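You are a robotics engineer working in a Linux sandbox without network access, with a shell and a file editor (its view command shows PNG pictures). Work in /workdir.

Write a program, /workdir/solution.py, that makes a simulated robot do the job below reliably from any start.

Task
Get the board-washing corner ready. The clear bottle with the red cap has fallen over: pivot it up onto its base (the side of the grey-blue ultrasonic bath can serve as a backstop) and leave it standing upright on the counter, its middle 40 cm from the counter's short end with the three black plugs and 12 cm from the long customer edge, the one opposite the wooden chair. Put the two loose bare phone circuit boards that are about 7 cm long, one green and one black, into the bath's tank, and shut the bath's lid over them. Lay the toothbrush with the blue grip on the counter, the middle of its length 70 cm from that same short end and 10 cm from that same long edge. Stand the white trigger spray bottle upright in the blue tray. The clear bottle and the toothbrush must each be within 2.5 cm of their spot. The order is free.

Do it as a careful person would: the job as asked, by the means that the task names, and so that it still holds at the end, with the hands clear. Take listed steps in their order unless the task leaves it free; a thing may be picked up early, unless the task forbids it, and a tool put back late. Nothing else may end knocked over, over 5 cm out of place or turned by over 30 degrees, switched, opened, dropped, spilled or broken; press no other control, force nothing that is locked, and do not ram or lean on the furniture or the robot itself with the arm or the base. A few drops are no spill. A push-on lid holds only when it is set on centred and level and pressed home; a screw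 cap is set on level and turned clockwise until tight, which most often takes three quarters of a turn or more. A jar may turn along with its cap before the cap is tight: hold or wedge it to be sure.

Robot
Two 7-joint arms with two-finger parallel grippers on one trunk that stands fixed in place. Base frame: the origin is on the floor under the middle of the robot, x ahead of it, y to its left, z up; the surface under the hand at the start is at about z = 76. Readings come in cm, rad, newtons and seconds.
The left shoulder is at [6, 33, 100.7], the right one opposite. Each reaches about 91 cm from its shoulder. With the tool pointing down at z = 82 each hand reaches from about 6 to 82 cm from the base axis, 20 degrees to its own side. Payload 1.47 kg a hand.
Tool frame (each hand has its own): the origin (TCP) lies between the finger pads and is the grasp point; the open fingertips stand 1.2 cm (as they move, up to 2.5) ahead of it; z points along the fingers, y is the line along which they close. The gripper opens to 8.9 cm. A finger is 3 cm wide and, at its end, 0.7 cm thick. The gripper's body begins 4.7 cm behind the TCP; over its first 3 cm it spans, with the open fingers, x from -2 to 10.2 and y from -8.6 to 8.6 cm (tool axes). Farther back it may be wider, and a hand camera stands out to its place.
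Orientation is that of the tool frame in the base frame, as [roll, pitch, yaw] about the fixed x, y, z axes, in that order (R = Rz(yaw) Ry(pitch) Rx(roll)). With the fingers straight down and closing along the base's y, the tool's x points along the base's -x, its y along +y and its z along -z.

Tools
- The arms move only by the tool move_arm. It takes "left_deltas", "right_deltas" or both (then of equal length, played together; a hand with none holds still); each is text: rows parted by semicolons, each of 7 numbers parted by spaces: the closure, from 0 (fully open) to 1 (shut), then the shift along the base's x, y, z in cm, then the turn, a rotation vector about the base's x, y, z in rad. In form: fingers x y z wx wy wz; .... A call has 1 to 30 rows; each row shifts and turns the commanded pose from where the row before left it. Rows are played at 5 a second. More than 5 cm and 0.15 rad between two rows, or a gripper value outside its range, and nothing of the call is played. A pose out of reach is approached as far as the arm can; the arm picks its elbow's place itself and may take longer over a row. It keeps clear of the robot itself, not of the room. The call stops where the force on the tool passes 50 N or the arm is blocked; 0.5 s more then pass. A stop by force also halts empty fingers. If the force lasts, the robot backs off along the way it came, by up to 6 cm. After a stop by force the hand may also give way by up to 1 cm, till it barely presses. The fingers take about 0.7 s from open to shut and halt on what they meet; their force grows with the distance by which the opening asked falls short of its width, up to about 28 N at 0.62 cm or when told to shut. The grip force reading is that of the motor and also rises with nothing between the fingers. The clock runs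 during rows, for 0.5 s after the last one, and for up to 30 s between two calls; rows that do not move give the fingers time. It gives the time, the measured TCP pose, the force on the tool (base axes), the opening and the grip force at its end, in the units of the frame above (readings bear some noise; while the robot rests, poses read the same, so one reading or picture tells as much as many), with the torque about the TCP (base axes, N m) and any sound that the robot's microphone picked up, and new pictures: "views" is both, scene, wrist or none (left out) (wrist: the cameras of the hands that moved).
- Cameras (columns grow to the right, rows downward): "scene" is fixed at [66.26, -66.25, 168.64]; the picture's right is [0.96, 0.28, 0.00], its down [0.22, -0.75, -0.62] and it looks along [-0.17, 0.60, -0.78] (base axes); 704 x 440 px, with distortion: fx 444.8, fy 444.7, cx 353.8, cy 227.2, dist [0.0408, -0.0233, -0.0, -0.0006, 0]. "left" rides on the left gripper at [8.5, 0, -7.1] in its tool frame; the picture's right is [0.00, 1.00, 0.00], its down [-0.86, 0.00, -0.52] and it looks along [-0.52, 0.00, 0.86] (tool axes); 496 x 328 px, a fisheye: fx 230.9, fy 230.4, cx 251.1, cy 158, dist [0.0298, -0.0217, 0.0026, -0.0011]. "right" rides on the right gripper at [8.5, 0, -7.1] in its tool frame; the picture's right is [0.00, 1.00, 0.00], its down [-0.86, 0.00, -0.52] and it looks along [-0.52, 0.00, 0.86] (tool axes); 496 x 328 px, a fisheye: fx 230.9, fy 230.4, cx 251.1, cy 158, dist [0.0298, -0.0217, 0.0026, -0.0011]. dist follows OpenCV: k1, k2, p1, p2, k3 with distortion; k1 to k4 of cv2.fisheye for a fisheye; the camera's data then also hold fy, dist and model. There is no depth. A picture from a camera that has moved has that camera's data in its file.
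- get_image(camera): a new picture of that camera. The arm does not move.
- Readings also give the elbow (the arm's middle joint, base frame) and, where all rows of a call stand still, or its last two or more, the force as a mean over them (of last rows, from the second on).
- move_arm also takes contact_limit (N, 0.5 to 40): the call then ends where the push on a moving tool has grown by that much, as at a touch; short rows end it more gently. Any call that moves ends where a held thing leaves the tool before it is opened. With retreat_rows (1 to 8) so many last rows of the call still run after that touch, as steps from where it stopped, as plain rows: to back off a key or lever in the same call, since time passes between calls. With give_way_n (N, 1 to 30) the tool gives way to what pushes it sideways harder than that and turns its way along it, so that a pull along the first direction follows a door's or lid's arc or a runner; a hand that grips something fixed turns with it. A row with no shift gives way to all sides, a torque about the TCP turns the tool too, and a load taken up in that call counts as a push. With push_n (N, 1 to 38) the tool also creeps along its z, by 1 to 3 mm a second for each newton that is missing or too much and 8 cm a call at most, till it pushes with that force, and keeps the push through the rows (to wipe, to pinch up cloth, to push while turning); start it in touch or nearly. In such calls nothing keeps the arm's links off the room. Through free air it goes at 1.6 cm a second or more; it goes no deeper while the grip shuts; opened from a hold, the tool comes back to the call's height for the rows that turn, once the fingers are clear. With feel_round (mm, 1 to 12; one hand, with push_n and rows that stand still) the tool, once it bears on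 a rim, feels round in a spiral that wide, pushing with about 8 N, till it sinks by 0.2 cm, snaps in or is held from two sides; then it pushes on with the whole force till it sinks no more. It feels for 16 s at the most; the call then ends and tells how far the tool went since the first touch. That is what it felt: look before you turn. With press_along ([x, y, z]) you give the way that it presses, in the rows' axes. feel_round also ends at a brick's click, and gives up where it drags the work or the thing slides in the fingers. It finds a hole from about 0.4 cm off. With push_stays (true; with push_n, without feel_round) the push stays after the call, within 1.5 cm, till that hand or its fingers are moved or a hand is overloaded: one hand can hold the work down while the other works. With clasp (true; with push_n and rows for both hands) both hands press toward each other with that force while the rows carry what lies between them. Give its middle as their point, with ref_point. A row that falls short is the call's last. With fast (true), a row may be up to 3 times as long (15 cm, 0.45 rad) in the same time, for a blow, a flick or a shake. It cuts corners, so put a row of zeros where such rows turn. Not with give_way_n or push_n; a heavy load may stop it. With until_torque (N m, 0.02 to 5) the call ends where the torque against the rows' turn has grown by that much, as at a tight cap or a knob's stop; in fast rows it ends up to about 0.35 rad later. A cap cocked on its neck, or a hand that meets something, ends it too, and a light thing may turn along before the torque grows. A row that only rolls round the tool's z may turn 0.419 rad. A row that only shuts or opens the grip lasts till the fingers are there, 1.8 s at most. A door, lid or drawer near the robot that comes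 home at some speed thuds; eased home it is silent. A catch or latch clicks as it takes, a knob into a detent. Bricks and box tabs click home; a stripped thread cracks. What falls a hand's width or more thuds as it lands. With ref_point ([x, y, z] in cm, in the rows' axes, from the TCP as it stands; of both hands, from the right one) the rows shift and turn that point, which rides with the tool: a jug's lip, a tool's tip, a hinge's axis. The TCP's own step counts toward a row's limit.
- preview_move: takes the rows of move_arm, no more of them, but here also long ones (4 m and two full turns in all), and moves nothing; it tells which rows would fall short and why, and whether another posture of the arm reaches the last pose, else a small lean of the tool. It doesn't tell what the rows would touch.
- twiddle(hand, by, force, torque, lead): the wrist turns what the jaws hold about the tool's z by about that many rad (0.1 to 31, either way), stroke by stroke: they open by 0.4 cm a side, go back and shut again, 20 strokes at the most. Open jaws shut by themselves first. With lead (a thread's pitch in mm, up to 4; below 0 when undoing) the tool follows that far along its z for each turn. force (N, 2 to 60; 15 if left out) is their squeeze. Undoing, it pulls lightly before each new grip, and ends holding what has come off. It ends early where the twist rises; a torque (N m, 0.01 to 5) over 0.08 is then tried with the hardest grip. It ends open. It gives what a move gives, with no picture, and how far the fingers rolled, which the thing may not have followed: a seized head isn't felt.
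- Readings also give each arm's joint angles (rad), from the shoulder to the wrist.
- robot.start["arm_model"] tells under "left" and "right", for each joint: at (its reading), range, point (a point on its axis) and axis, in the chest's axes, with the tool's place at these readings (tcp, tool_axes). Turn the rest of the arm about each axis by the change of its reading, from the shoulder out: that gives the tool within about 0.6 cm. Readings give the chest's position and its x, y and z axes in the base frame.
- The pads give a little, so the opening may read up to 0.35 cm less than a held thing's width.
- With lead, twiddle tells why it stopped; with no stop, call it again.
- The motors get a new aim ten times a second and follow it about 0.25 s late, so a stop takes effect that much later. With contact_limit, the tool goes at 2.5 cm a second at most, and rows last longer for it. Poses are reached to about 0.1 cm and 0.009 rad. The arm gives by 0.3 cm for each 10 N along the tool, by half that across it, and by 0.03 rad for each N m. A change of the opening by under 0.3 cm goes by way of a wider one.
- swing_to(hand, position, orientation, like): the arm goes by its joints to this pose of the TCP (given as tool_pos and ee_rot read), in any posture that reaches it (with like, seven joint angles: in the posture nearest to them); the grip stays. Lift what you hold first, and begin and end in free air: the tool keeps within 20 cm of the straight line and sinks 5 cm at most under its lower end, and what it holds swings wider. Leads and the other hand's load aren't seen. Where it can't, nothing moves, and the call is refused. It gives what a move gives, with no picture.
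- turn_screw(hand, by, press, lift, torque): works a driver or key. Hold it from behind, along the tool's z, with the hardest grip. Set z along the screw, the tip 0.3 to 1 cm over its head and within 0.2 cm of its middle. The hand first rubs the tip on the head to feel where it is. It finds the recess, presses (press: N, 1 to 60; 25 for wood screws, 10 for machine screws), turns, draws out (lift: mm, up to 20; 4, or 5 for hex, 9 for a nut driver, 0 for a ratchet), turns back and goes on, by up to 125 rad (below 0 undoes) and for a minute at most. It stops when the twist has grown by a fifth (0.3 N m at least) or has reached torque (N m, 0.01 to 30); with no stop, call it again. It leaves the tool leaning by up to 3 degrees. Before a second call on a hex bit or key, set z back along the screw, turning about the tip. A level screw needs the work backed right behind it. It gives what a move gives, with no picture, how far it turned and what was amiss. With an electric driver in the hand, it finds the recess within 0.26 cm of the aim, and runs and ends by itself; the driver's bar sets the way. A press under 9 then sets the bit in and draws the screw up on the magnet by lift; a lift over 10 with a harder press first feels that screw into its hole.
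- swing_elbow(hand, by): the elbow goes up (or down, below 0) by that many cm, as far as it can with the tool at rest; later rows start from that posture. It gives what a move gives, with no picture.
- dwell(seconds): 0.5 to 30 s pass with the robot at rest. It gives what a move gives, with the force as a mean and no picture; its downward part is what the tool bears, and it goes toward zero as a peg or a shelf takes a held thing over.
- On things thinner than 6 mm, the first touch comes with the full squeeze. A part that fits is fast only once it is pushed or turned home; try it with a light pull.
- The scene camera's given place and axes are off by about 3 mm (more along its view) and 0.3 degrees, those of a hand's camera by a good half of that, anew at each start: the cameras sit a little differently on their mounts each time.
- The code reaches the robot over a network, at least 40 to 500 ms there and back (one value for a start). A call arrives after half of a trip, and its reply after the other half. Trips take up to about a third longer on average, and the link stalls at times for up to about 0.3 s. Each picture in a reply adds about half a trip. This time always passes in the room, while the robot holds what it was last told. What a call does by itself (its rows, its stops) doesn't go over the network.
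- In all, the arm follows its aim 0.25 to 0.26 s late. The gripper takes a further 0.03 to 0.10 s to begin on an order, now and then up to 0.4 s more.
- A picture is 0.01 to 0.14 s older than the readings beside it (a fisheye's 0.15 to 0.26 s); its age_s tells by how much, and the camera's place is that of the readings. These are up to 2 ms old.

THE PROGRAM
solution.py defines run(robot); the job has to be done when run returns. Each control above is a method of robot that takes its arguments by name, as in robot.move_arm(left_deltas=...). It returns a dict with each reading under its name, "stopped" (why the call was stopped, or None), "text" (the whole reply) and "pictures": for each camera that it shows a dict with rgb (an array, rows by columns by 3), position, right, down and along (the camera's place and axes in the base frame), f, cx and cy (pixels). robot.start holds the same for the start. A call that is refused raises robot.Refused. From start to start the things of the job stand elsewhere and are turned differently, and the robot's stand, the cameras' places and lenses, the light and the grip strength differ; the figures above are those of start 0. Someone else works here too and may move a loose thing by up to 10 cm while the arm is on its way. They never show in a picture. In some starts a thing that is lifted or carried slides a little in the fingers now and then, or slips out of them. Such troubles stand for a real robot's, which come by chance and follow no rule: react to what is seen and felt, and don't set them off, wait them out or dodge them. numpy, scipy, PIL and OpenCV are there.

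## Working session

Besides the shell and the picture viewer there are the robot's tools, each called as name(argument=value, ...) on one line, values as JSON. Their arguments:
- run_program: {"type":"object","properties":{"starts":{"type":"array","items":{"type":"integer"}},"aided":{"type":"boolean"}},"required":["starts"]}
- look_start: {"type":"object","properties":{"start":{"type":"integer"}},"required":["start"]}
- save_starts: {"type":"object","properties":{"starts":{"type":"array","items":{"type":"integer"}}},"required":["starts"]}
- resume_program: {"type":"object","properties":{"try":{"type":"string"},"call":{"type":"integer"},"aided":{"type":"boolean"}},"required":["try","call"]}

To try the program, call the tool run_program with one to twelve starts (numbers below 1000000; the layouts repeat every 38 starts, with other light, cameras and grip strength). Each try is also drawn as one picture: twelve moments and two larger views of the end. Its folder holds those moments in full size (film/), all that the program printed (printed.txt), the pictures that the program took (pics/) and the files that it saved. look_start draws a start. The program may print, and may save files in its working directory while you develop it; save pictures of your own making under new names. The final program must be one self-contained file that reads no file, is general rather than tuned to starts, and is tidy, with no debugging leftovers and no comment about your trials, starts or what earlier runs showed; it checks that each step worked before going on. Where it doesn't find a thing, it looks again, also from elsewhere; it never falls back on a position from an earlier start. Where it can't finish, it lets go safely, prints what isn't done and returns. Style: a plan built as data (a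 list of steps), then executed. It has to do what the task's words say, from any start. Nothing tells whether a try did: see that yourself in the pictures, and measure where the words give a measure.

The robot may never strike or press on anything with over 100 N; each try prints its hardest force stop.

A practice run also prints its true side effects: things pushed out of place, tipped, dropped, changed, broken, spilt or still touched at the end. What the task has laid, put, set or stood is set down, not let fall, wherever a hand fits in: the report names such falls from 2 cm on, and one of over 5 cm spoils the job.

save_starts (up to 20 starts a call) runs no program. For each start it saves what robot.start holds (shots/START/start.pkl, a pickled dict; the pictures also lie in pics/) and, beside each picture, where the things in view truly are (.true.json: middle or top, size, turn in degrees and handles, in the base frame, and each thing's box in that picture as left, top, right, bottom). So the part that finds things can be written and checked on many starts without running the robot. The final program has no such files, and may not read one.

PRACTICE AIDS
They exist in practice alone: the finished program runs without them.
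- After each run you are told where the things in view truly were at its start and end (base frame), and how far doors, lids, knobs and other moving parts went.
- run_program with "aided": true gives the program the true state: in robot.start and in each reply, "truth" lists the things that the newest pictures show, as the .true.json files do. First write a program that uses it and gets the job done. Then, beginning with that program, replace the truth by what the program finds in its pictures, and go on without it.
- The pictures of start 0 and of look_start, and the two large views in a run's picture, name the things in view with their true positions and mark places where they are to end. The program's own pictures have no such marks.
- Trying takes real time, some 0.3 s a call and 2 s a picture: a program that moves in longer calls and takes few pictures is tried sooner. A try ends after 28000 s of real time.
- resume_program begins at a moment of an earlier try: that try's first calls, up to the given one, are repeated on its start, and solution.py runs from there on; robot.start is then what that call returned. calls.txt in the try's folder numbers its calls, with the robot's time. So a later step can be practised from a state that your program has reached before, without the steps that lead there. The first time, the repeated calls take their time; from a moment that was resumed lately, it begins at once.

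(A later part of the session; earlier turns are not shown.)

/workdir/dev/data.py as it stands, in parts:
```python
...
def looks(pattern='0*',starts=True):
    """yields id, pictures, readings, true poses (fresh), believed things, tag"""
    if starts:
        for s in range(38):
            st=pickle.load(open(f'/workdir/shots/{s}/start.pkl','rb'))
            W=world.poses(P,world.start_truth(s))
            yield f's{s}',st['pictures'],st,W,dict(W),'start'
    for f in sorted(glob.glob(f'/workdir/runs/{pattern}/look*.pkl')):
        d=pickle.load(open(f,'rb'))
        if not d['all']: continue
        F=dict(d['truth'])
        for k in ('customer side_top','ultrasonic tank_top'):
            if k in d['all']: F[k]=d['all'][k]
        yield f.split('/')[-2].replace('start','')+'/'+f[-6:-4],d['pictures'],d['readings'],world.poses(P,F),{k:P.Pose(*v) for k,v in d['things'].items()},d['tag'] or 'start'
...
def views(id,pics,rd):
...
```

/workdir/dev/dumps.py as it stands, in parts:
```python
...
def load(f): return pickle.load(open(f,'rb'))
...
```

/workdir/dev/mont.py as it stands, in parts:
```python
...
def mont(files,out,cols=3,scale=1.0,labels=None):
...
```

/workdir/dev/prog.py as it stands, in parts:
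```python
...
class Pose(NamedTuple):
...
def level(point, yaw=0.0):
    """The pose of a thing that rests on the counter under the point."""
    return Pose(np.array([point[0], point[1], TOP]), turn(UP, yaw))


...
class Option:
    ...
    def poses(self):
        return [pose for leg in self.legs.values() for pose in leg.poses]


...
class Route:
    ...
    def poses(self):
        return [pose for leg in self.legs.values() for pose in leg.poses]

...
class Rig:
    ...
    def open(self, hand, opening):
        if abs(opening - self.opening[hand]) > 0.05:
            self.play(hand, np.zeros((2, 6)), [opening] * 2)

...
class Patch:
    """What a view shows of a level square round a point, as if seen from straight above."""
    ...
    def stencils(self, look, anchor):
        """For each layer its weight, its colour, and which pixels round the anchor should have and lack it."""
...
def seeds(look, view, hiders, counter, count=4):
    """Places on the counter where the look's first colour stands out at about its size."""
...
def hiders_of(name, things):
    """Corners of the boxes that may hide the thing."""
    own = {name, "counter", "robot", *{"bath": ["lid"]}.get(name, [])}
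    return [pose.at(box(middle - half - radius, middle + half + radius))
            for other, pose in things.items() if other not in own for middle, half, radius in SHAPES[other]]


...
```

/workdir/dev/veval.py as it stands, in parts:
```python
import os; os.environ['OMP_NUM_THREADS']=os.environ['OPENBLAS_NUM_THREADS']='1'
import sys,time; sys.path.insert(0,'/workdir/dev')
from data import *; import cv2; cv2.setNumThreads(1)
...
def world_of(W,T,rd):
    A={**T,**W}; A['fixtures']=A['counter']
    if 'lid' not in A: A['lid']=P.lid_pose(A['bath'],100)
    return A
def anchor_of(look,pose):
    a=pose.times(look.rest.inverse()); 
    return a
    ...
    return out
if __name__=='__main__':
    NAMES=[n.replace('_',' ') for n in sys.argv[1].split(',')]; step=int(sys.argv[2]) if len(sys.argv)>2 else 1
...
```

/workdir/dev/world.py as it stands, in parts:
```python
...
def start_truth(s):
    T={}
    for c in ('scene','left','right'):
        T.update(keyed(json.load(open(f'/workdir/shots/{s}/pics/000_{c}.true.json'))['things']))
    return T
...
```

```bash
cd /workdir && cat > dev/vshow.py <<'EOF'
import sys; sys.path.insert(0,'/workdir/dev')
from data import *; import cv2; from mont import mont
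from veval import world_of, anchor_of
def get(id):
    if id[0]=='s':
        s=int(id[1:]); st=pickle.load(open(f'/workdir/shots/{s}/start.pkl','rb')); W=world.poses(P,world.start_truth(s)); return id,st['pictures'],st,W,dict(W),'start'
    run,k=id.split('/'); d=pickle.load(open(f"/workdir/runs/{run.replace('_','_start')}/look{k}.pkl",'rb')); F=dict(d['truth'])
    for k in ('customer side_top','ultrasonic tank_top'):
        if k in d['all']: F[k]=d['all'][k]
    return id,d['pictures'],d['readings'],world.poses(P,F),{k:P.Pose(*v) for k,v in d['things'].items()},d['tag']
def draw(look,v,H,anchor,size=240,zoom=1.0):
    p=P.Patch(v,anchor.p+look.height*P.UP,look.reach,look.pitch,H)
    t=p.tones; g=t.light*3/(1+np.exp(t.red)+np.exp(t.blue)); rgb=(np.dstack([g*np.exp(t.blue),g,g*np.exp(t.red)])*220).clip(0,255).astype(np.uint8)
    out=[rgb]; qs=[]
    for w,c,i,a in p.stencils(look,anchor):
        s=p.signs(c); im=np.dstack([((s+.5)*255).astype(np.uint8)]*3); qs.append(float((s*(i-a)).sum()))
        im[...,2]=np.where(a>0,im[...,2]//2+127,im[...,2]); im[...,1]=np.where(i>0,im[...,1]//2+127,im[...,1]); im[...,0]=np.where((i>0)|(a>0),im[...,0]//2,im[...,0])
        out.append(im)
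    h=len(rgb); c=int(h*(1-1/zoom)/2)
    return np.hstack([cv2.resize(o[c:h-c,c:h-c][::-1],(size,size)) for o in out]),qs
def show(name,specs,cols=2,mode='track',size=240,zoom=1.0):
    ims=[];L=[]
    for spec in specs:
        id,c=spec.split(); id,pics,rd,W,T,tag=get(id); A=world_of(W,T,rd); v=[v for k,v in views(id,pics,rd).items() if k[0]==c][0]
        H=P.hiders_of(name,A)
        if mode=='search':
            S=[(P.fit(look,v,H,seed,0.5*look.size+1,look.turns),look) for look in P.LOOKS[name] for seed in P.seeds(look,v,H,A['counter'])]
            s,look=max([x for x in S if x[0]],key=lambda x:x[0].quality*x[0].share); a=anchor_of(look,s.pose)
        else:
            look=max(P.LOOKS[name],key=lambda l:anchor_of(l,W[name]).R[2,2]); a=anchor_of(look,W[name])
            if mode=='track': a=anchor_of(look,P.fit(look,v,H,a.p,1.5,[a.yaw]).pose)
        im,qs=draw(look,v,H,P.level(a.p,a.yaw),size,zoom); ims.append(im); L.append(spec+' '+' '.join('%.2f'%q for q in qs))
    mont(ims,'/workdir/v/a.png',cols,1,L)
if __name__=='__main__':
    show(sys.argv[1].replace('_',' '),sys.argv[3].split(','),int(sys.argv[4]) if len(sys.argv)>4 else 2,sys.argv[2],zoom=float(sys.argv[5]) if len(sys.argv)>5 else 1)
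EOF
python3 dev/vshow.py bottle truth "s18 l,011_41/01 l,011_41/08 l,011_44/01 l,011_63/01 l,011_63/01 s" 2 && cp v/a.png v/b1.png && python3 dev/vshow.py sprayer truth "011_46/22 r,011_41/25 r,011_73/21 r,011_41/23 r,011_52/04 r,s27 r,011_67/23 r,011_41/04 s,011_41/04 r" 3 1.4 && python3 -c "
import cv2,numpy as np
a,b=cv2.imread('/workdir/v/b1.png'),cv2.imread('/workdir/v/a.png'); cv2.imwrite('/workdir/v/a.png',np.vstack([a,b]))"
```

```text
Traceback (most recent call last):
  File "/workdir/dev/vshow.py", line 35, in <module>
    show(sys.argv[1].replace('_',' '),sys.argv[3].split(','),int(sys.argv[4]) if len(sys.argv)>4 else 2,sys.argv[2],zoom=float(sys.argv[5]) if len(sys.argv)>5 else 1)
    ~~~~^^^^^^^^^^^^^^^^^^^^^^^^^^^^^^^^^^^^^^^^^^^^^^^^^^^^^^^^^^^^^^^^^^^^^^^^^^^^^^^^^^^^^^^^^^^^^^^^^^^^^^^^^^^^^^^^^^^^^^^^^^^^^^^^^^^^^^^^^^^^^^^^^^^^^^^^^^^^^^
  File "/workdir/dev/vshow.py", line 24, in show
    id,c=spec.split(); id,pics,rd,W,T,tag=get(id); A=world_of(W,T,rd); v=[v for k,v in views(id,pics,rd).items() if k[0]==c][0]
                                                                         ~~~~~~~~~~~~~~~~~~~~~~~~~~~~~~~~~~~~~~~~~~~~~~~~~~~^^^
IndexError: list index out of range
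```

View /workdir/v/a.png

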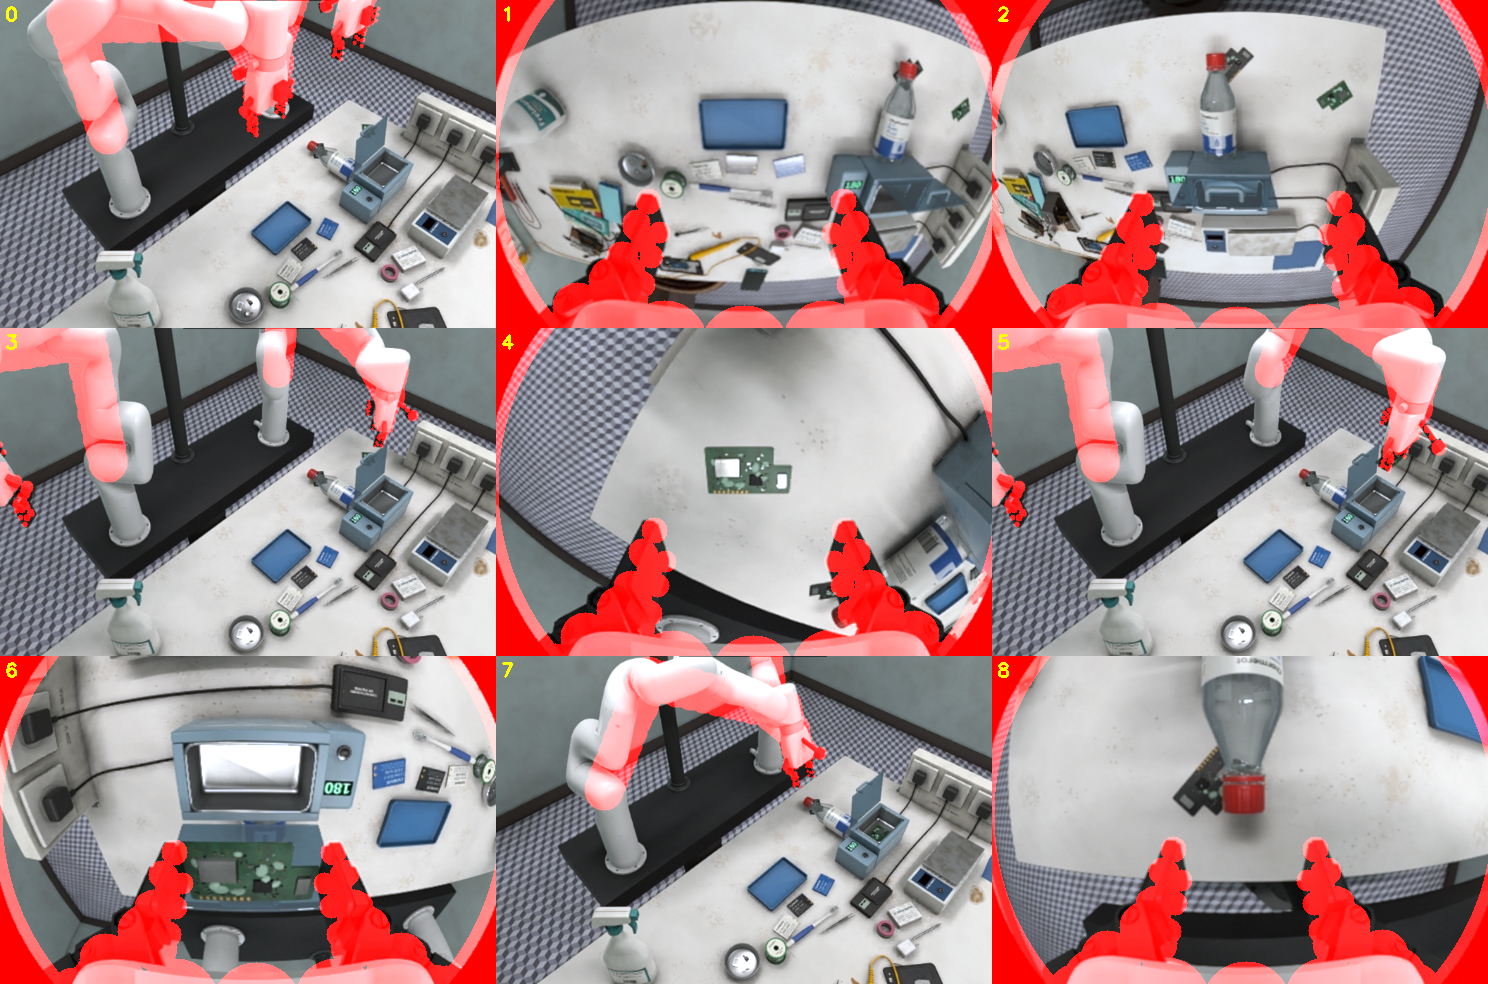

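```bash
cd /workdir && ls && wc -l src/*.py dev/*.py
```

```text
dev
pics
runs
shots
solution.py
src
start0
v
   109 src/10_geometry.py
   158 src/20_shapes.py
   239 src/30_planning.py
   238 src/35_options.py
   104 src/40_rig.py
   248 src/50_vision.py
   291 src/70_job.py
    51 src/80_plan.py
    87 dev/base.py
     8 dev/build.py
    26 dev/data.py
    22 dev/dbg.py
    14 dev/dumps.py
    54 dev/feas.py
    47 dev/hook.py
    22 dev/kin.py
    17 dev/mont.py
    18 dev/ov.py
  1438 dev/prog.py
    12 dev/tab.py
    62 dev/veval.py
    35 dev/vshow.py
    38 dev/world.py
  3338 total
```

```bash
cd /workdir && cat src/10_geometry.py src/20_shapes.py
```

```text
"""Get the board-washing corner ready.

PLAN, at the end of the file, lists the steps. Each step finds its thing in the pictures, searches
for a way that the arm can follow clear of everything else, looks again from close by, acts, and
checks the result. Lengths are in cm and angles in degrees unless a name says otherwise.
"""
import heapq
from dataclasses import dataclass, field
from functools import cache, partial
from itertools import product
from typing import Callable, NamedTuple

import cv2
import numpy as np
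from scipy.optimize import minimize
from scipy.spatial.transform import Rotation

# ------------------------------------------------------------------------------------ geometry

X, Y, UP = np.eye(3)
TOP = 76.0                                  # height of the counter
HANDS = ("left", "right")


class Trouble(Exception):
    """A step can't go on as planned."""


def unit(vector):
    return vector / np.linalg.norm(vector, axis=-1, keepdims=True)


def turn(axis, degrees):
    return Rotation.from_rotvec(np.radians(degrees) * np.asarray(axis, float)).as_matrix()


def heading(vector):
    return np.degrees(np.arctan2(vector[1], vector[0]))


def wrapped(degrees):
    return (degrees + 180) % 360 - 180


def apart(a, b):
    """Level distance between points."""
    return np.linalg.norm((np.asarray(a) - b)[..., :2], axis=-1)


class Pose(NamedTuple):
    p: np.ndarray
    R: np.ndarray

    @property
    def yaw(self):
        return heading(self.R[:, 0])

    def at(self, local):
        return self.p + np.asarray(local, float) @ self.R.T

    def local(self, points):
        return (np.asarray(points, float) - self.p) @ self.R

    def times(self, other):
        return Pose(self.at(other.p), self.R @ other.R)

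    def inverse(self):
        return Pose(-self.p @ self.R, self.R.T)

    def shifted(self, shift):
        return Pose(self.p + shift, self.R)

    def raised(self, by):
        return self.shifted(by * UP)

    def backed(self, by):
        return self.shifted(-by * self.R[:, 2])

    def offset(self, other):
        """Shift and rotation vector (rad) that lead from this pose to the other."""
        return other.p - self.p, Rotation.from_matrix(other.R @ self.R.T).as_rotvec()

    def near(self, other, cm, degrees):
        shift, spin = self.offset(other)
        return np.linalg.norm(shift) < cm and np.linalg.norm(spin) < np.radians(degrees)


def level(point, yaw=0.0):
    """The pose of a thing that rests on the counter under the point."""
    return Pose(np.array([point[0], point[1], TOP]), turn(UP, yaw))


def downward(yaw, pitch=0.0, roll=0.0):
    """Tool axes with the camera side toward yaw; pitch leans the fingertips toward that side."""
    return turn(UP, yaw) @ turn(X, roll) @ turn(Y, -pitch) @ np.diag([1.0, -1.0, -1.0])


def between(poses, step, step_rad):
    """Positions and axes along the straight lines through the poses, without the first."""
    points, axes = [], []
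    for a, b in zip(poses, poses[1:]):
        shift, spin = a.offset(b)
        count = int(max(np.linalg.norm(shift) / step, np.linalg.norm(spin) / step_rad)) + 1
        part = np.arange(1, count + 1)[:, None] / count
        points.append(a.p + part * shift)
        axes.append(Rotation.from_rotvec(part * spin).as_matrix() @ a.R)
    return np.concatenate(points), np.concatenate(axes)


# -------------------------------------------------------------------------------------- shapes
# A shape is a list of rounded boxes (middle, half sizes of the core, radius) in a thing's frame.
# The counter's frame starts at the corner of the customer edge and the end with the plugs; its x
# leads away from the customer edge and its y off the end, so the counter lies at y < 0.

BOTTLE_SPOT = (12.0, -40.0, 0.0)
BRUSH_SPOT = (10.0, -70.0, 0.0)
BOARDS = ("green board", "black board")

CAP_HEIGHT = 19.05                          # of the cap's middle over the bottle's base
BOTTLE_RADIUS = 3.25
BOTTLE_WEIGHT = 2.6                         # N
HEEL = 0.8                                  # rounding of the edge of the bottle's base
BOARD_LENGTH = 7.2
TANK_FLOOR = 5.3
HINGE = np.array([-5.2, 0.0, 10.1])         # the lid's, in the bath's frame
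LID_OPEN = 100.0
LID_SKIN = 0.3                              # the lid's outer face over its hinge
TRAY_FLOOR = 0.35
SHOULDERS = np.array([[6, 33, 100.7], [6, -33, 100.7]])
HEAD_HEIGHT = 25.9                          # where the sprayer's head is held


def block(low, high):
    low, high = np.array(low, float), np.array(high, float)
    return (low + high) / 2, (high - low) / 2, 0.0


def rod(low, high, radius):
    return *block(low, high)[:2], radius


def ball(middle, radius):
    return rod(middle, middle, radius)


SHAPES = {
    "counter": [block((0, -160, -30), (80, 0, 0)),
                block((29, -160, 0), (80, -46, 2.5))],              # small things lying about
    "fixtures": [block((26.4, -5.1, 0), (60, 0, 16.3)),             # socket board
                 block((24.9, -4.7, 0), (26.4, -0.8, 0.6)),         # its foot
                 block((27.6, -6.2, 5), (59, -5, 15)),              # sockets
                 block((29, -9, 7), (55, -5, 14)),                  # plugs
                 block((31, -24, 0), (34, -4, 4)),                  # cord
                 block((48.5, -39, 0), (60, -15, 9.5)),             # warmer
                 block((42, -104, 0), (66, -86, 9)),                # soldering stand
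                 block((26, -160, 0), (60, -136, 14)),              # meter and its stand
                 block((-60, -165, 0), (80, -160, 120))],           # wall
    "bath": [block((-5.2, -7.8, 0), (-3.6, 7.8, 9.8)), block((3.6, -7.8, 0), (5.2, 7.8, 9.8)),
             block((-5.2, -7.8, 0), (5.2, -6.4, 9.8)), block((-5.2, 6.4, 0), (5.2, 7.8, 9.8)),
             block((-5.2, -13.6, 0), (5.2, -7.8, 7.4))],
    "lid": [block((0, -7.8, -0.2), (10.4, 7.8, 0.3)), block((8.3, -2.9, 0), (9.3, 2.9, 2.6))],
    "bottle": [rod((-1, -1, 2.3), (1, 1, 9.5), 2.2), ball((0, 0, 12.8), 2.9),
               rod((0, 0, 15.5), (0, 0, 18.8), 1.9)],
    "board": [block((-3.6, -2.2, 0), (3.6, 2.2, 0.3))],
    "brush": [rod((-8.8, 0, 0.8), (8.8, 0, 0.8), 0.8)],
    "tray": [block((-8, -5, 0), (8, 5, 1.6))],
    "sprayer": [rod((-2.8, -0.6, 2.3), (2.8, 0.6, 11), 2.3), rod((-1, 0, 15), (1, 0, 15), 2.4),
                rod((0, 0, 17), (0, 0, 22), 1.6), rod((-5, -0.4, 23.6), (3, 0.4, 26), 1.0),
                rod((-4.2, 0, 20.2), (-4.2, 0, 23), 0.7)],
    "robot": [block((-15, -48, 66), (17, 48, 75)), rod((-12, 0, 75), (-12, 0, 200), 4),
              *(rod(shoulder - 25 * UP, shoulder, 6.5) for shoulder in SHOULDERS)],
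}
SHAPES.update(dict.fromkeys(BOARDS, SHAPES["board"]))

WIDEST = 8.9
PAD_RADIUS = 0.38
LENS = np.array([8.5, 0, -7.1])             # the hand's camera in the tool frame
CLEAR_RAY = np.array([-0.39, 0, 0.92])      # a line of sight that passes the fingers
PALM = [rod((-1.1, -4.2, -9.3), (2.0, 4.2, -5.7), 1.0), rod((-1.1, -2.2, -13.5), (1.3, 2.2, -11.5), 2.6),
        rod((0, 0, -23), (0, 0, -17), 4.4), rod((-5.35, -1.7, -11.65), (-5.35, 1.7, -8.65), 0.35),
        ball((9.3, 0, -8.3), 1.9), ball((7, 0, -10.2), 0.9), ball((5.3, 0, -11.4), 0.9)]


def spheres(shape, pose=None):
    """Rows of x, y, z, radius that fill the shape."""
    rows = []
    for middle, half, radius in shape:
        ticks = [np.linspace(-h, h, int(np.ceil(h / 1.25)) + 1) for h in half]
        rows += [(*(middle + offset), radius) for offset in product(*ticks)]
    rows = np.array(rows)
    if pose is not None:
        rows[:, :3] = pose.at(rows[:, :3])
    return rows


def fingertip(opening):
    """How far the fingertips stand ahead of the TCP."""
    return np.interp(opening, [0, 1.8, 3.6, 4.9, 6.2, 7.6, 8.9], [2.45, 2.5, 2.44, 2.3, 2.08, 1.71, 1.24])


def mirrored(rows):
    return np.vstack([rows, rows * [1, -1, 1, 1]])


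@cache
def finger_spheres(opening):
    y, z = opening / 2, fingertip(opening)
    return mirrored(spheres([rod((-1.17, y + PAD_RADIUS, z - 3.7), (1.17, y + PAD_RADIUS, z - PAD_RADIUS), PAD_RADIUS),
                             rod((-0.6, y + 0.85, z - 3.4), (0.6, y + 0.85, z - 1.4), 0.42)]))


@cache
def palm_spheres(opening):
    y, z = opening / 2, fingertip(opening)
    links = [rod((-0.7, y + 0.7, z - 4.7), (0.7, y + 0.7, z - 4.7), 0.8),
             rod((-0.5, y + 2.0, z - 6.2), (0.5, y + 2.0, z - 6.2), 0.85),
             ball((0, y + 3.3, z - 8.0), 0.95), ball((0, y / 2 + 4.2, z / 2 - 8.5), 0.9)]
    return np.vstack([mirrored(spheres(links)), spheres(PALM)])


def underside(rows, axes):
    """Height of the lowest point of spheres in the tool frame, over the TCP."""
    return np.min(rows[:, :3] @ axes[2] - rows[:, 3])


def resting(point, axes, opening):
    """The tool pose whose fingertips stand astride the point, their lowest corner at its height."""
    corner = np.array([-1.17 * np.tanh(15 * axes[2, 0]), 0, fingertip(opening) - PAD_RADIUS])
    place = point - axes @ corner
    place[2] = point[2] - underside(finger_spheres(opening), axes)
    return Pose(place, axes)


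def lid_pose(bath, degrees):
    return bath.times(Pose(HINGE, turn(Y, -degrees)))


class Solids:
    """The shapes of things at their poses, ready for distance queries."""

    def __init__(self, poses):
        boxes = [(name, pose, *box) for name, pose in poses.items() for box in SHAPES[name]]
        self.names = np.array([box[0] for box in boxes])
        self.axes = np.array([pose.R for _, pose, *_ in boxes])
        self.middles = np.array([pose.at(middle) for _, pose, middle, *_ in boxes])
        self.halves = np.array([box[3] for box in boxes])
        self.radii = np.array([box[4] for box in boxes])

    def gaps(self, points, without=(), within=12.0):
        """Distance from each point to the nearest solid, at most `within`."""
        flat = points.reshape(-1, 3)
        extents = np.einsum("mij,mj->mi", np.abs(self.axes), self.halves) + self.radii[:, None] + within
        close = ((self.middles + extents > flat.min(0)) & (self.middles - extents < flat.max(0))).all(1)
        least = np.full(len(flat), within)
        for i in np.flatnonzero(close & ~np.isin(self.names, without)):
            x, y, z = np.abs(self.axes[i].T @ (flat - self.middles[i]).T) - self.halves[i][:, None]
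            outside = np.sqrt(np.maximum(x, 0) ** 2 + np.maximum(y, 0) ** 2 + np.maximum(z, 0) ** 2)
            inside = np.minimum(np.maximum(np.maximum(x, y), z), 0)
            least = np.minimum(least, outside + inside - self.radii[i])
        return least.reshape(points.shape[:-1])

    def clearance(self, rows, points, axes, without):
        """Least distance of spheres in the tool frame as the tool runs through the poses."""
        middles = points[:, None] + rows[:, :3] @ axes.transpose(0, 2, 1)
        return np.min(self.gaps(middles, without, within=8.0) - rows[:, 3])
```

```bash
cd /workdir && cat src/50_vision.py
```

```text
# -------------------------------------------------------------------------------------- vision
# A thing is found by drawing its coloured parts as a camera would see them, and sliding and turning
# that drawing over the picture, both laid flat onto a level plane at the height of those parts.

IN, OUT, ANY = 1, 2, 3                      # a part has the colour, lacks it, or tells nothing


def ramp(values, low, high):
    return np.clip((values - low) / (high - low), 0, 1)


class Tones:
    """Of each pixel of a flattened picture: lightness, and red and blue as logarithms against green."""

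    def __init__(self, rgb, pitch):
        red, green, blue = np.log(np.maximum(rgb, 0) + 0.04).transpose(2, 0, 1)
        self.red, self.blue, self.light, self.pitch = red - green, blue - green, rgb.mean(2), pitch
        self.green = -(self.red + self.blue) / 2

    def against(self, operation, size):
        """Lightness relative to the surroundings, with dark or bright things under that size taken out."""
        kernel = np.ones((int(size / self.pitch) | 1,) * 2, np.uint8)
        return self.light / (cv2.morphologyEx(self.light, operation, kernel) + 1e-3)

    def dark(self, full, none, size=8):
        return ramp(self.against(cv2.MORPH_CLOSE, size), none, full)


COLOURS = {
    "worktop": lambda t: ramp(t.light - 3 * np.maximum(t.blue, 0), 0.45, 0.8),
    "slate": lambda t: ramp(t.blue - t.red, 0.08, 0.18) * ramp(t.red, -0.04, -0.09) * ramp(t.blue, 0, 0.04),
    "red": lambda t: ramp(t.red, 0.25, 0.55) * ramp(np.abs(t.blue), 0.35, 0.2),
    "blue": lambda t: ramp(t.blue, 0.12, 0.24) * ramp(t.red, 0.05, -0.05),
    "teal": lambda t: ramp(t.red, -0.15, -0.4) * ramp(np.abs(t.blue), 0.2, 0.12),
    "green": lambda t: ramp(t.green, 0.03, 0.1) * ramp(t.blue, 0.02, -0.02),
    "black": lambda t: t.dark(0.55, 0.8) * ramp(np.hypot(t.red, t.blue), 0.22, 0.12),
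    "dark": lambda t: t.dark(0.6, 0.85),
    "dim": lambda t: t.dark(0.75, 0.92),
    "speck": lambda t: t.dark(0.85, 0.98, 3),
    "ridge": lambda t: ramp(t.against(cv2.MORPH_OPEN, 1.5), 1.0, 1.08),
}


def box(low, high):
    return np.array(list(product(*zip(low, high))), float)


def drum(*rings):
    """Points on circles round the z axis, each given by its height and radius."""
    return np.array([(radius * np.cos(angle), radius * np.sin(angle), z)
                     for z, radius in rings for angle in np.radians(np.arange(0, 360, 20))])


class Look(NamedTuple):
    """How a thing shows when it rests in one way."""
    rest: Pose                              # the thing's pose where its anchor is at the origin and its yaw zero
    height: float                           # of the anchor, the middle of its most striking part
    size: float                             # of that part
    reach: float                            # of the drawing round the anchor
    pitch: float                            # of the drawing's pixels
    ring: float                             # width of the surroundings that should lack the colour
    layers: tuple                           # weight, colour, and parts in the order of painting
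    needs: float                            # the least quality of a fit
    turns: range = range(0, 360, 15)


def at_rest(x=0.0, y=0.0, z=0.0, axes=np.eye(3)):
    return Pose(np.array([x, y, z], float), axes)


def board_looks(colour):
    plate = [(IN, box((-3.6, -2.2, 0.1), (1.9, 2.2, 0.1))), (IN, box((-3.6, -2.2, 0.1), (3.6, 0.6, 0.1))),
             (ANY, box((-2.9, -0.7, 0.1), (-0.6, 1.4, 0.1))), (ANY, box((2.3, -1.5, 0.1), (3.3, 0.1, 0.1)))]
    notch = [(ANY, box((-9, -9, 0.1), (9, 9, 0.1))), (OUT, box((2.2, 0.9, 0.1), (3.6, 2.2, 0.1))),
             (IN, box((1.9, -2.2, 0.1), (3.6, 0.6, 0.1))), plate[3]]
    layers = ((0.55, colour, plate), (0.25, "dark", plate), (0.2, "dark", notch))
    return [Look(at_rest(axes=turn(X, roll)), 0.1, 5, 5.5, 0.08, 0.7, layers, 0.55) for roll in (0, 180)]


CAP = [(IN, drum((17.3, 1.7), (20.2, 1.7)))]
SHOULDER = [(ANY, drum((0, 3.3), (9.5, 3.3))), (IN, drum((9.8, 3.25), (11, 3.1), (16.5, 1.35))), (ANY, CAP[0][1])]
TANK_MOUTH = box((-4, -6.7, 9.8), (4, 6.7, 9.8))
LOOKS = {
    "counter": [Look(at_rest(-13, 40), 0, 0, 52, 0.25, 3, (
        (1, "worktop", [(ANY, box((0, -160, 0), (80, 0, 0))), (ANY, box((22, -9, 0), (80, 9, 0))),
                        (IN, box((0, -160, 0), (4, 0, 0))), (IN, box((0, -4, 0), (22, 0, 0)))]),),
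        0.55, range(-66, 67, 6))],
    "bath": [Look(at_rest(), 9.8, 12, 17, 0.1, 1.2, (
        (1, "slate", [(IN, box((-5.2, -13.5, 0.5), (5.2, -7.8, 7))), (ANY, box((-4.3, -12.9, 7), (-1.3, -8.2, 7))),
                      (ANY, box((1.6, -11.7, 7), (3.6, -9.7, 7))), (IN, box((-5.2, -7.8, 0.5), (5.2, 7.8, 9.8))),
                      (OUT, TANK_MOUTH), (ANY, lid_pose(at_rest(), LID_OPEN).at(box((0, -8, 0), (10.6, 8, 2.6))))]),),
        0.5)],
    "bottle": [Look(at_rest(-18.75, 0, 3.2, turn(Y, 90)), 3.2, 3.2, 12, 0.1, 0.8,
                    ((0.65, "red", CAP), (0.35, "dim", SHOULDER)), 0.6, range(0, 360, 10)),
               Look(at_rest(), 18.75, 3.4, 5, 0.06, 0.7, ((1, "red", CAP),), 0.75, range(1))],
    "tray": [Look(at_rest(), 1, 11, 12, 0.15, 1, ((1, "blue", [(IN, box((-7.9, -4.9, 0.3), (7.9, 4.9, 1.6)))]),),
                  0.7, range(0, 180, 10))],
    "brush": [Look(at_rest(3.7), 0.7, 2.5, 14.5, 0.1, 0.6, (
        (0.7, "blue", [(IN, box((-7.3, -0.7, 0.4), (-0.1, 0.7, 1.1)))]),
        (0.15, "ridge", [(IN, box((0.4, -0.3, 0.7), (6, 0.3, 0.7)))]),
        (0.15, "speck", [(IN, box((7, -0.5, 0.8), (9.3, 0.5, 1.6)))])), 0.55, range(0, 360, 10))],
    "sprayer": [Look(at_rest(), 22, 3, 11, 0.08, 0.6, (
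        (1, "teal", [(ANY, box((-5.2, -3, 1), (5.2, 3, 10))), (ANY, box((-4.8, -0.6, 19.7), (-3.8, 0.6, 24))),
                     (IN, drum((20.5, 1.55), (23, 1.55))), (IN, box((-5.9, -0.85, 25.1), (-4.6, 0.85, 26.8))),
                     (OUT, box((-4.5, -1.3, 24), (2.6, 1.3, 26.9))), (OUT, box((-2, -1.3, 23.2), (3.6, 1.3, 25))),
                     (IN, box((-5.9, -0.85, 26.8), (-4.6, 0.85, 26.8)))]),), 0.55)],
    "green board": board_looks("green"),
    "black board": board_looks("black"),
}


class View:
    """A picture, balanced to the white of the counter, and the camera that took it."""

    def __init__(self, picture, robot_spheres):
        self.origin = np.array(picture["position"], float)
        self.axes = np.array([picture["right"], picture["down"], picture["along"]], float)
        self.focal = np.array([picture["f"], picture.get("fy", picture["f"])])
        self.centre = np.array([picture["cx"], picture["cy"]])
        self.dist, self.fisheye = picture["dist"], picture["model"] == "fisheye"
        rgb = np.asarray(picture["rgb"], np.float32)
        self.clear = np.zeros(rgb.shape[:2], np.uint8)
        cv2.circle(self.clear, self.centre.astype(int).tolist(), int(1.12 * self.focal[0]), 1, -1)
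        ranges = np.linalg.norm(robot_spheres[:, :3] - self.origin, axis=1)
        for pixel, radius, distance in zip(self.project(robot_spheres[:, :3]), robot_spheres[:, 3], ranges):
            if distance > radius + 4:
                cv2.circle(self.clear, pixel.astype(int).tolist(), int(self.focal[0] * (radius + 0.45) / distance), 0, -1)
        light = rgb.mean(2)
        low, high = np.percentile(light, (80, 95))
        self.rgb = rgb / (rgb[(light >= low) & (light <= high)].mean(0) + 1)

    def project(self, points):
        """Pixels of the points; those that the lens can't take in lie far outside the picture."""
        local = (points - self.origin) @ self.axes.T
        off_axis = np.hypot(local[..., 0], local[..., 1]) + 1e-9
        angle = np.arctan2(off_axis, local[..., 2])
        radius = angle if self.fisheye else np.tan(np.minimum(angle, 1.0))
        radius = radius * np.polyval([*(self.dist[::-1] if self.fisheye else self.dist[1::-1]), 1], radius ** 2)
        return self.centre + self.focal * local[..., :2] * (np.where(angle < 1.3, radius, 9) / off_axis)[..., None]


class Patch:
    """What a view shows of a level square round a point, as if seen from straight above."""

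    def __init__(self, view, middle, reach, pitch, hiders):
        self.eye, self.middle, self.pitch, self.half = view.origin, middle, pitch, int(reach / pitch)
        ticks = np.arange(-self.half, self.half + 1) * pitch
        pixels = view.project(middle + ticks[:, None] * X + ticks[:, None, None] * Y).astype(np.float32)
        self.tones = Tones(cv2.remap(view.rgb, pixels, None, cv2.INTER_LINEAR, None, cv2.BORDER_REPLICATE), pitch)
        self.clear = cv2.remap(view.clear, pixels, None, cv2.INTER_NEAREST)
        for corners in hiders:
            if corners[:, 2].max() > middle[2] + 0.5 and corners[:, 2].min() < self.eye[2] - 3:
                self.paint(self.clear, np.clip(corners, [-999, -999, middle[2]], 999), 0, middle)
        self.signs = cache(lambda colour: ((COLOURS[colour](self.tones) - 0.5) * self.clear).astype(np.float32))

    def paint(self, canvas, corners, value, middle):
        """Fills the outline that the corners have from the camera, on a square canvas round the middle."""
        sight = corners - self.eye
        flat = self.eye + sight * ((middle[2] - self.eye[2]) / np.minimum(sight[:, 2:], -3))
        pixels = (flat - middle)[:, :2] / self.pitch + len(canvas) // 2
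        cv2.fillConvexPoly(canvas, cv2.convexHull(np.round(pixels * 16).astype(np.int32)), value, cv2.LINE_8, 4)

    def stencils(self, look, anchor):
        """For each layer its weight, its colour, and which pixels round the anchor should have and lack it."""
        pose, side = anchor.times(look.rest), 2 * int(look.reach / self.pitch) + 1
        brush = cv2.getStructuringElement(cv2.MORPH_ELLIPSE, (2 * round(look.ring / self.pitch) + 1,) * 2)
        for weight, colour, parts in look.layers:
            canvas = np.zeros((side, side), np.uint8)
            for role, corners in parts:
                self.paint(canvas, pose.at(corners), role, anchor.p + look.height * UP)
            inside = (canvas == IN).astype(np.uint8)
            around = cv2.dilate(inside, brush) * ((canvas == 0) | (canvas == OUT))
            yield weight, colour, *(mask / np.float32(max(mask.sum(), 0.5 / self.pitch ** 2)) for mask in (inside, around))

    def match(self, look, yaw):
        """Slides the drawing over the patch; returns the best score and the anchor's pose for it."""
        scores = sum(weight * cv2.matchTemplate(self.signs(colour), inside - around, cv2.TM_CCORR)
                     for weight, colour, inside, around in self.stencils(look, level(self.middle, yaw)))
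        row, column = np.array(np.unravel_index(scores.argmax(), scores.shape)) - len(scores) // 2
        return float(scores.max()), level(self.middle + self.pitch * (column * X + row * Y), yaw)

    def share(self, look, anchor):
        """How much of the drawing lies in clear view."""
        column, row = np.round((anchor.p - self.middle)[:2] / self.pitch).astype(int) + self.half
        half = int(look.reach / self.pitch)
        clear = self.clear[row - half:row + half + 1, column - half:column + half + 1]
        return sum(weight * np.sum(clear * (inside + around)) / 2 for weight, _, inside, around in self.stencils(look, anchor))


class Sighting(NamedTuple):
    pose: Pose
    quality: float                          # 1 for a perfect fit of what is in clear view
    share: float                            # of the drawing in clear view
    doubt: float                            # how far off the pose may be


def fit(look, view, hiders, seed, slack, yaws):
    """The best fit of a look with its anchor near the seed, first roughly and then finely."""
    def patch(point, slack, pitch):
        return Patch(view, level(point).p + look.height * UP, look.reach + slack, pitch, hiders)

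    def best(patch, yaws):
        return max((patch.match(look, yaw) for yaw in yaws), key=lambda match: match[0])

    if view.origin[2] < TOP + look.height + 8:
        return None
    rough = patch(seed, slack, 3 * look.pitch)
    if rough.clear.mean() < 0.05:
        return None
    score, anchor = best(rough, yaws)
    if score < 0.3 * look.needs:
        return None
    fine = patch(anchor.p, 8 * look.pitch, look.pitch)
    for step in look.turns.step / np.array([3, 9, 27]) if len(look.turns) > 1 else [0]:
        score, anchor = best(fine, {anchor.yaw + k * step for k in (-1, 0, 1)})
    share = fine.share(look, anchor) + 1e-6
    sight = view.origin - fine.middle
    return Sighting(anchor.times(look.rest), score / share, share, 0.2 + 0.012 * (sight @ sight) / sight[2] / share)


def seeds(look, view, hiders, counter, count=4):
    """Places on the counter where the look's first colour stands out at about its size."""
    middle = counter.at((25, -70, look.height))
    if view.origin[2] < middle[2] + 8:
        return
    patch = Patch(view, middle, 80, 0.4, hiders)
    ticks = np.arange(-patch.half, patch.half + 1) * patch.pitch
    places = middle + ticks[:, None] * X + ticks[:, None, None] * Y
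    x, y, _ = counter.local(places).transpose(2, 0, 1)
    colour = (patch.signs(look.layers[0][1]) + 0.5) * patch.clear * ((x > 0) & (x < 50) & (y < 0))
    narrow, wide = (cv2.GaussianBlur(colour, (0, 0), factor * look.size / patch.pitch) for factor in (0.3, 0.7))
    contrast = narrow - wide
    for _ in range(count):
        row, column = np.unravel_index(contrast.argmax(), contrast.shape)
        if contrast[row, column] > 0.06:
            yield places[row, column]
        cv2.circle(contrast, (int(column), int(row)), int(0.8 * look.size / patch.pitch), 0, -1)


def hiders_of(name, things):
    """Corners of the boxes that may hide the thing."""
    own = {name, "counter", "robot", *{"bath": ["lid"]}.get(name, [])}
    return [pose.at(box(middle - half - radius, middle + half + radius))
            for other, pose in things.items() if other not in own for middle, half, radius in SHAPES[other]]


def find(name, views, things):
    return None
```

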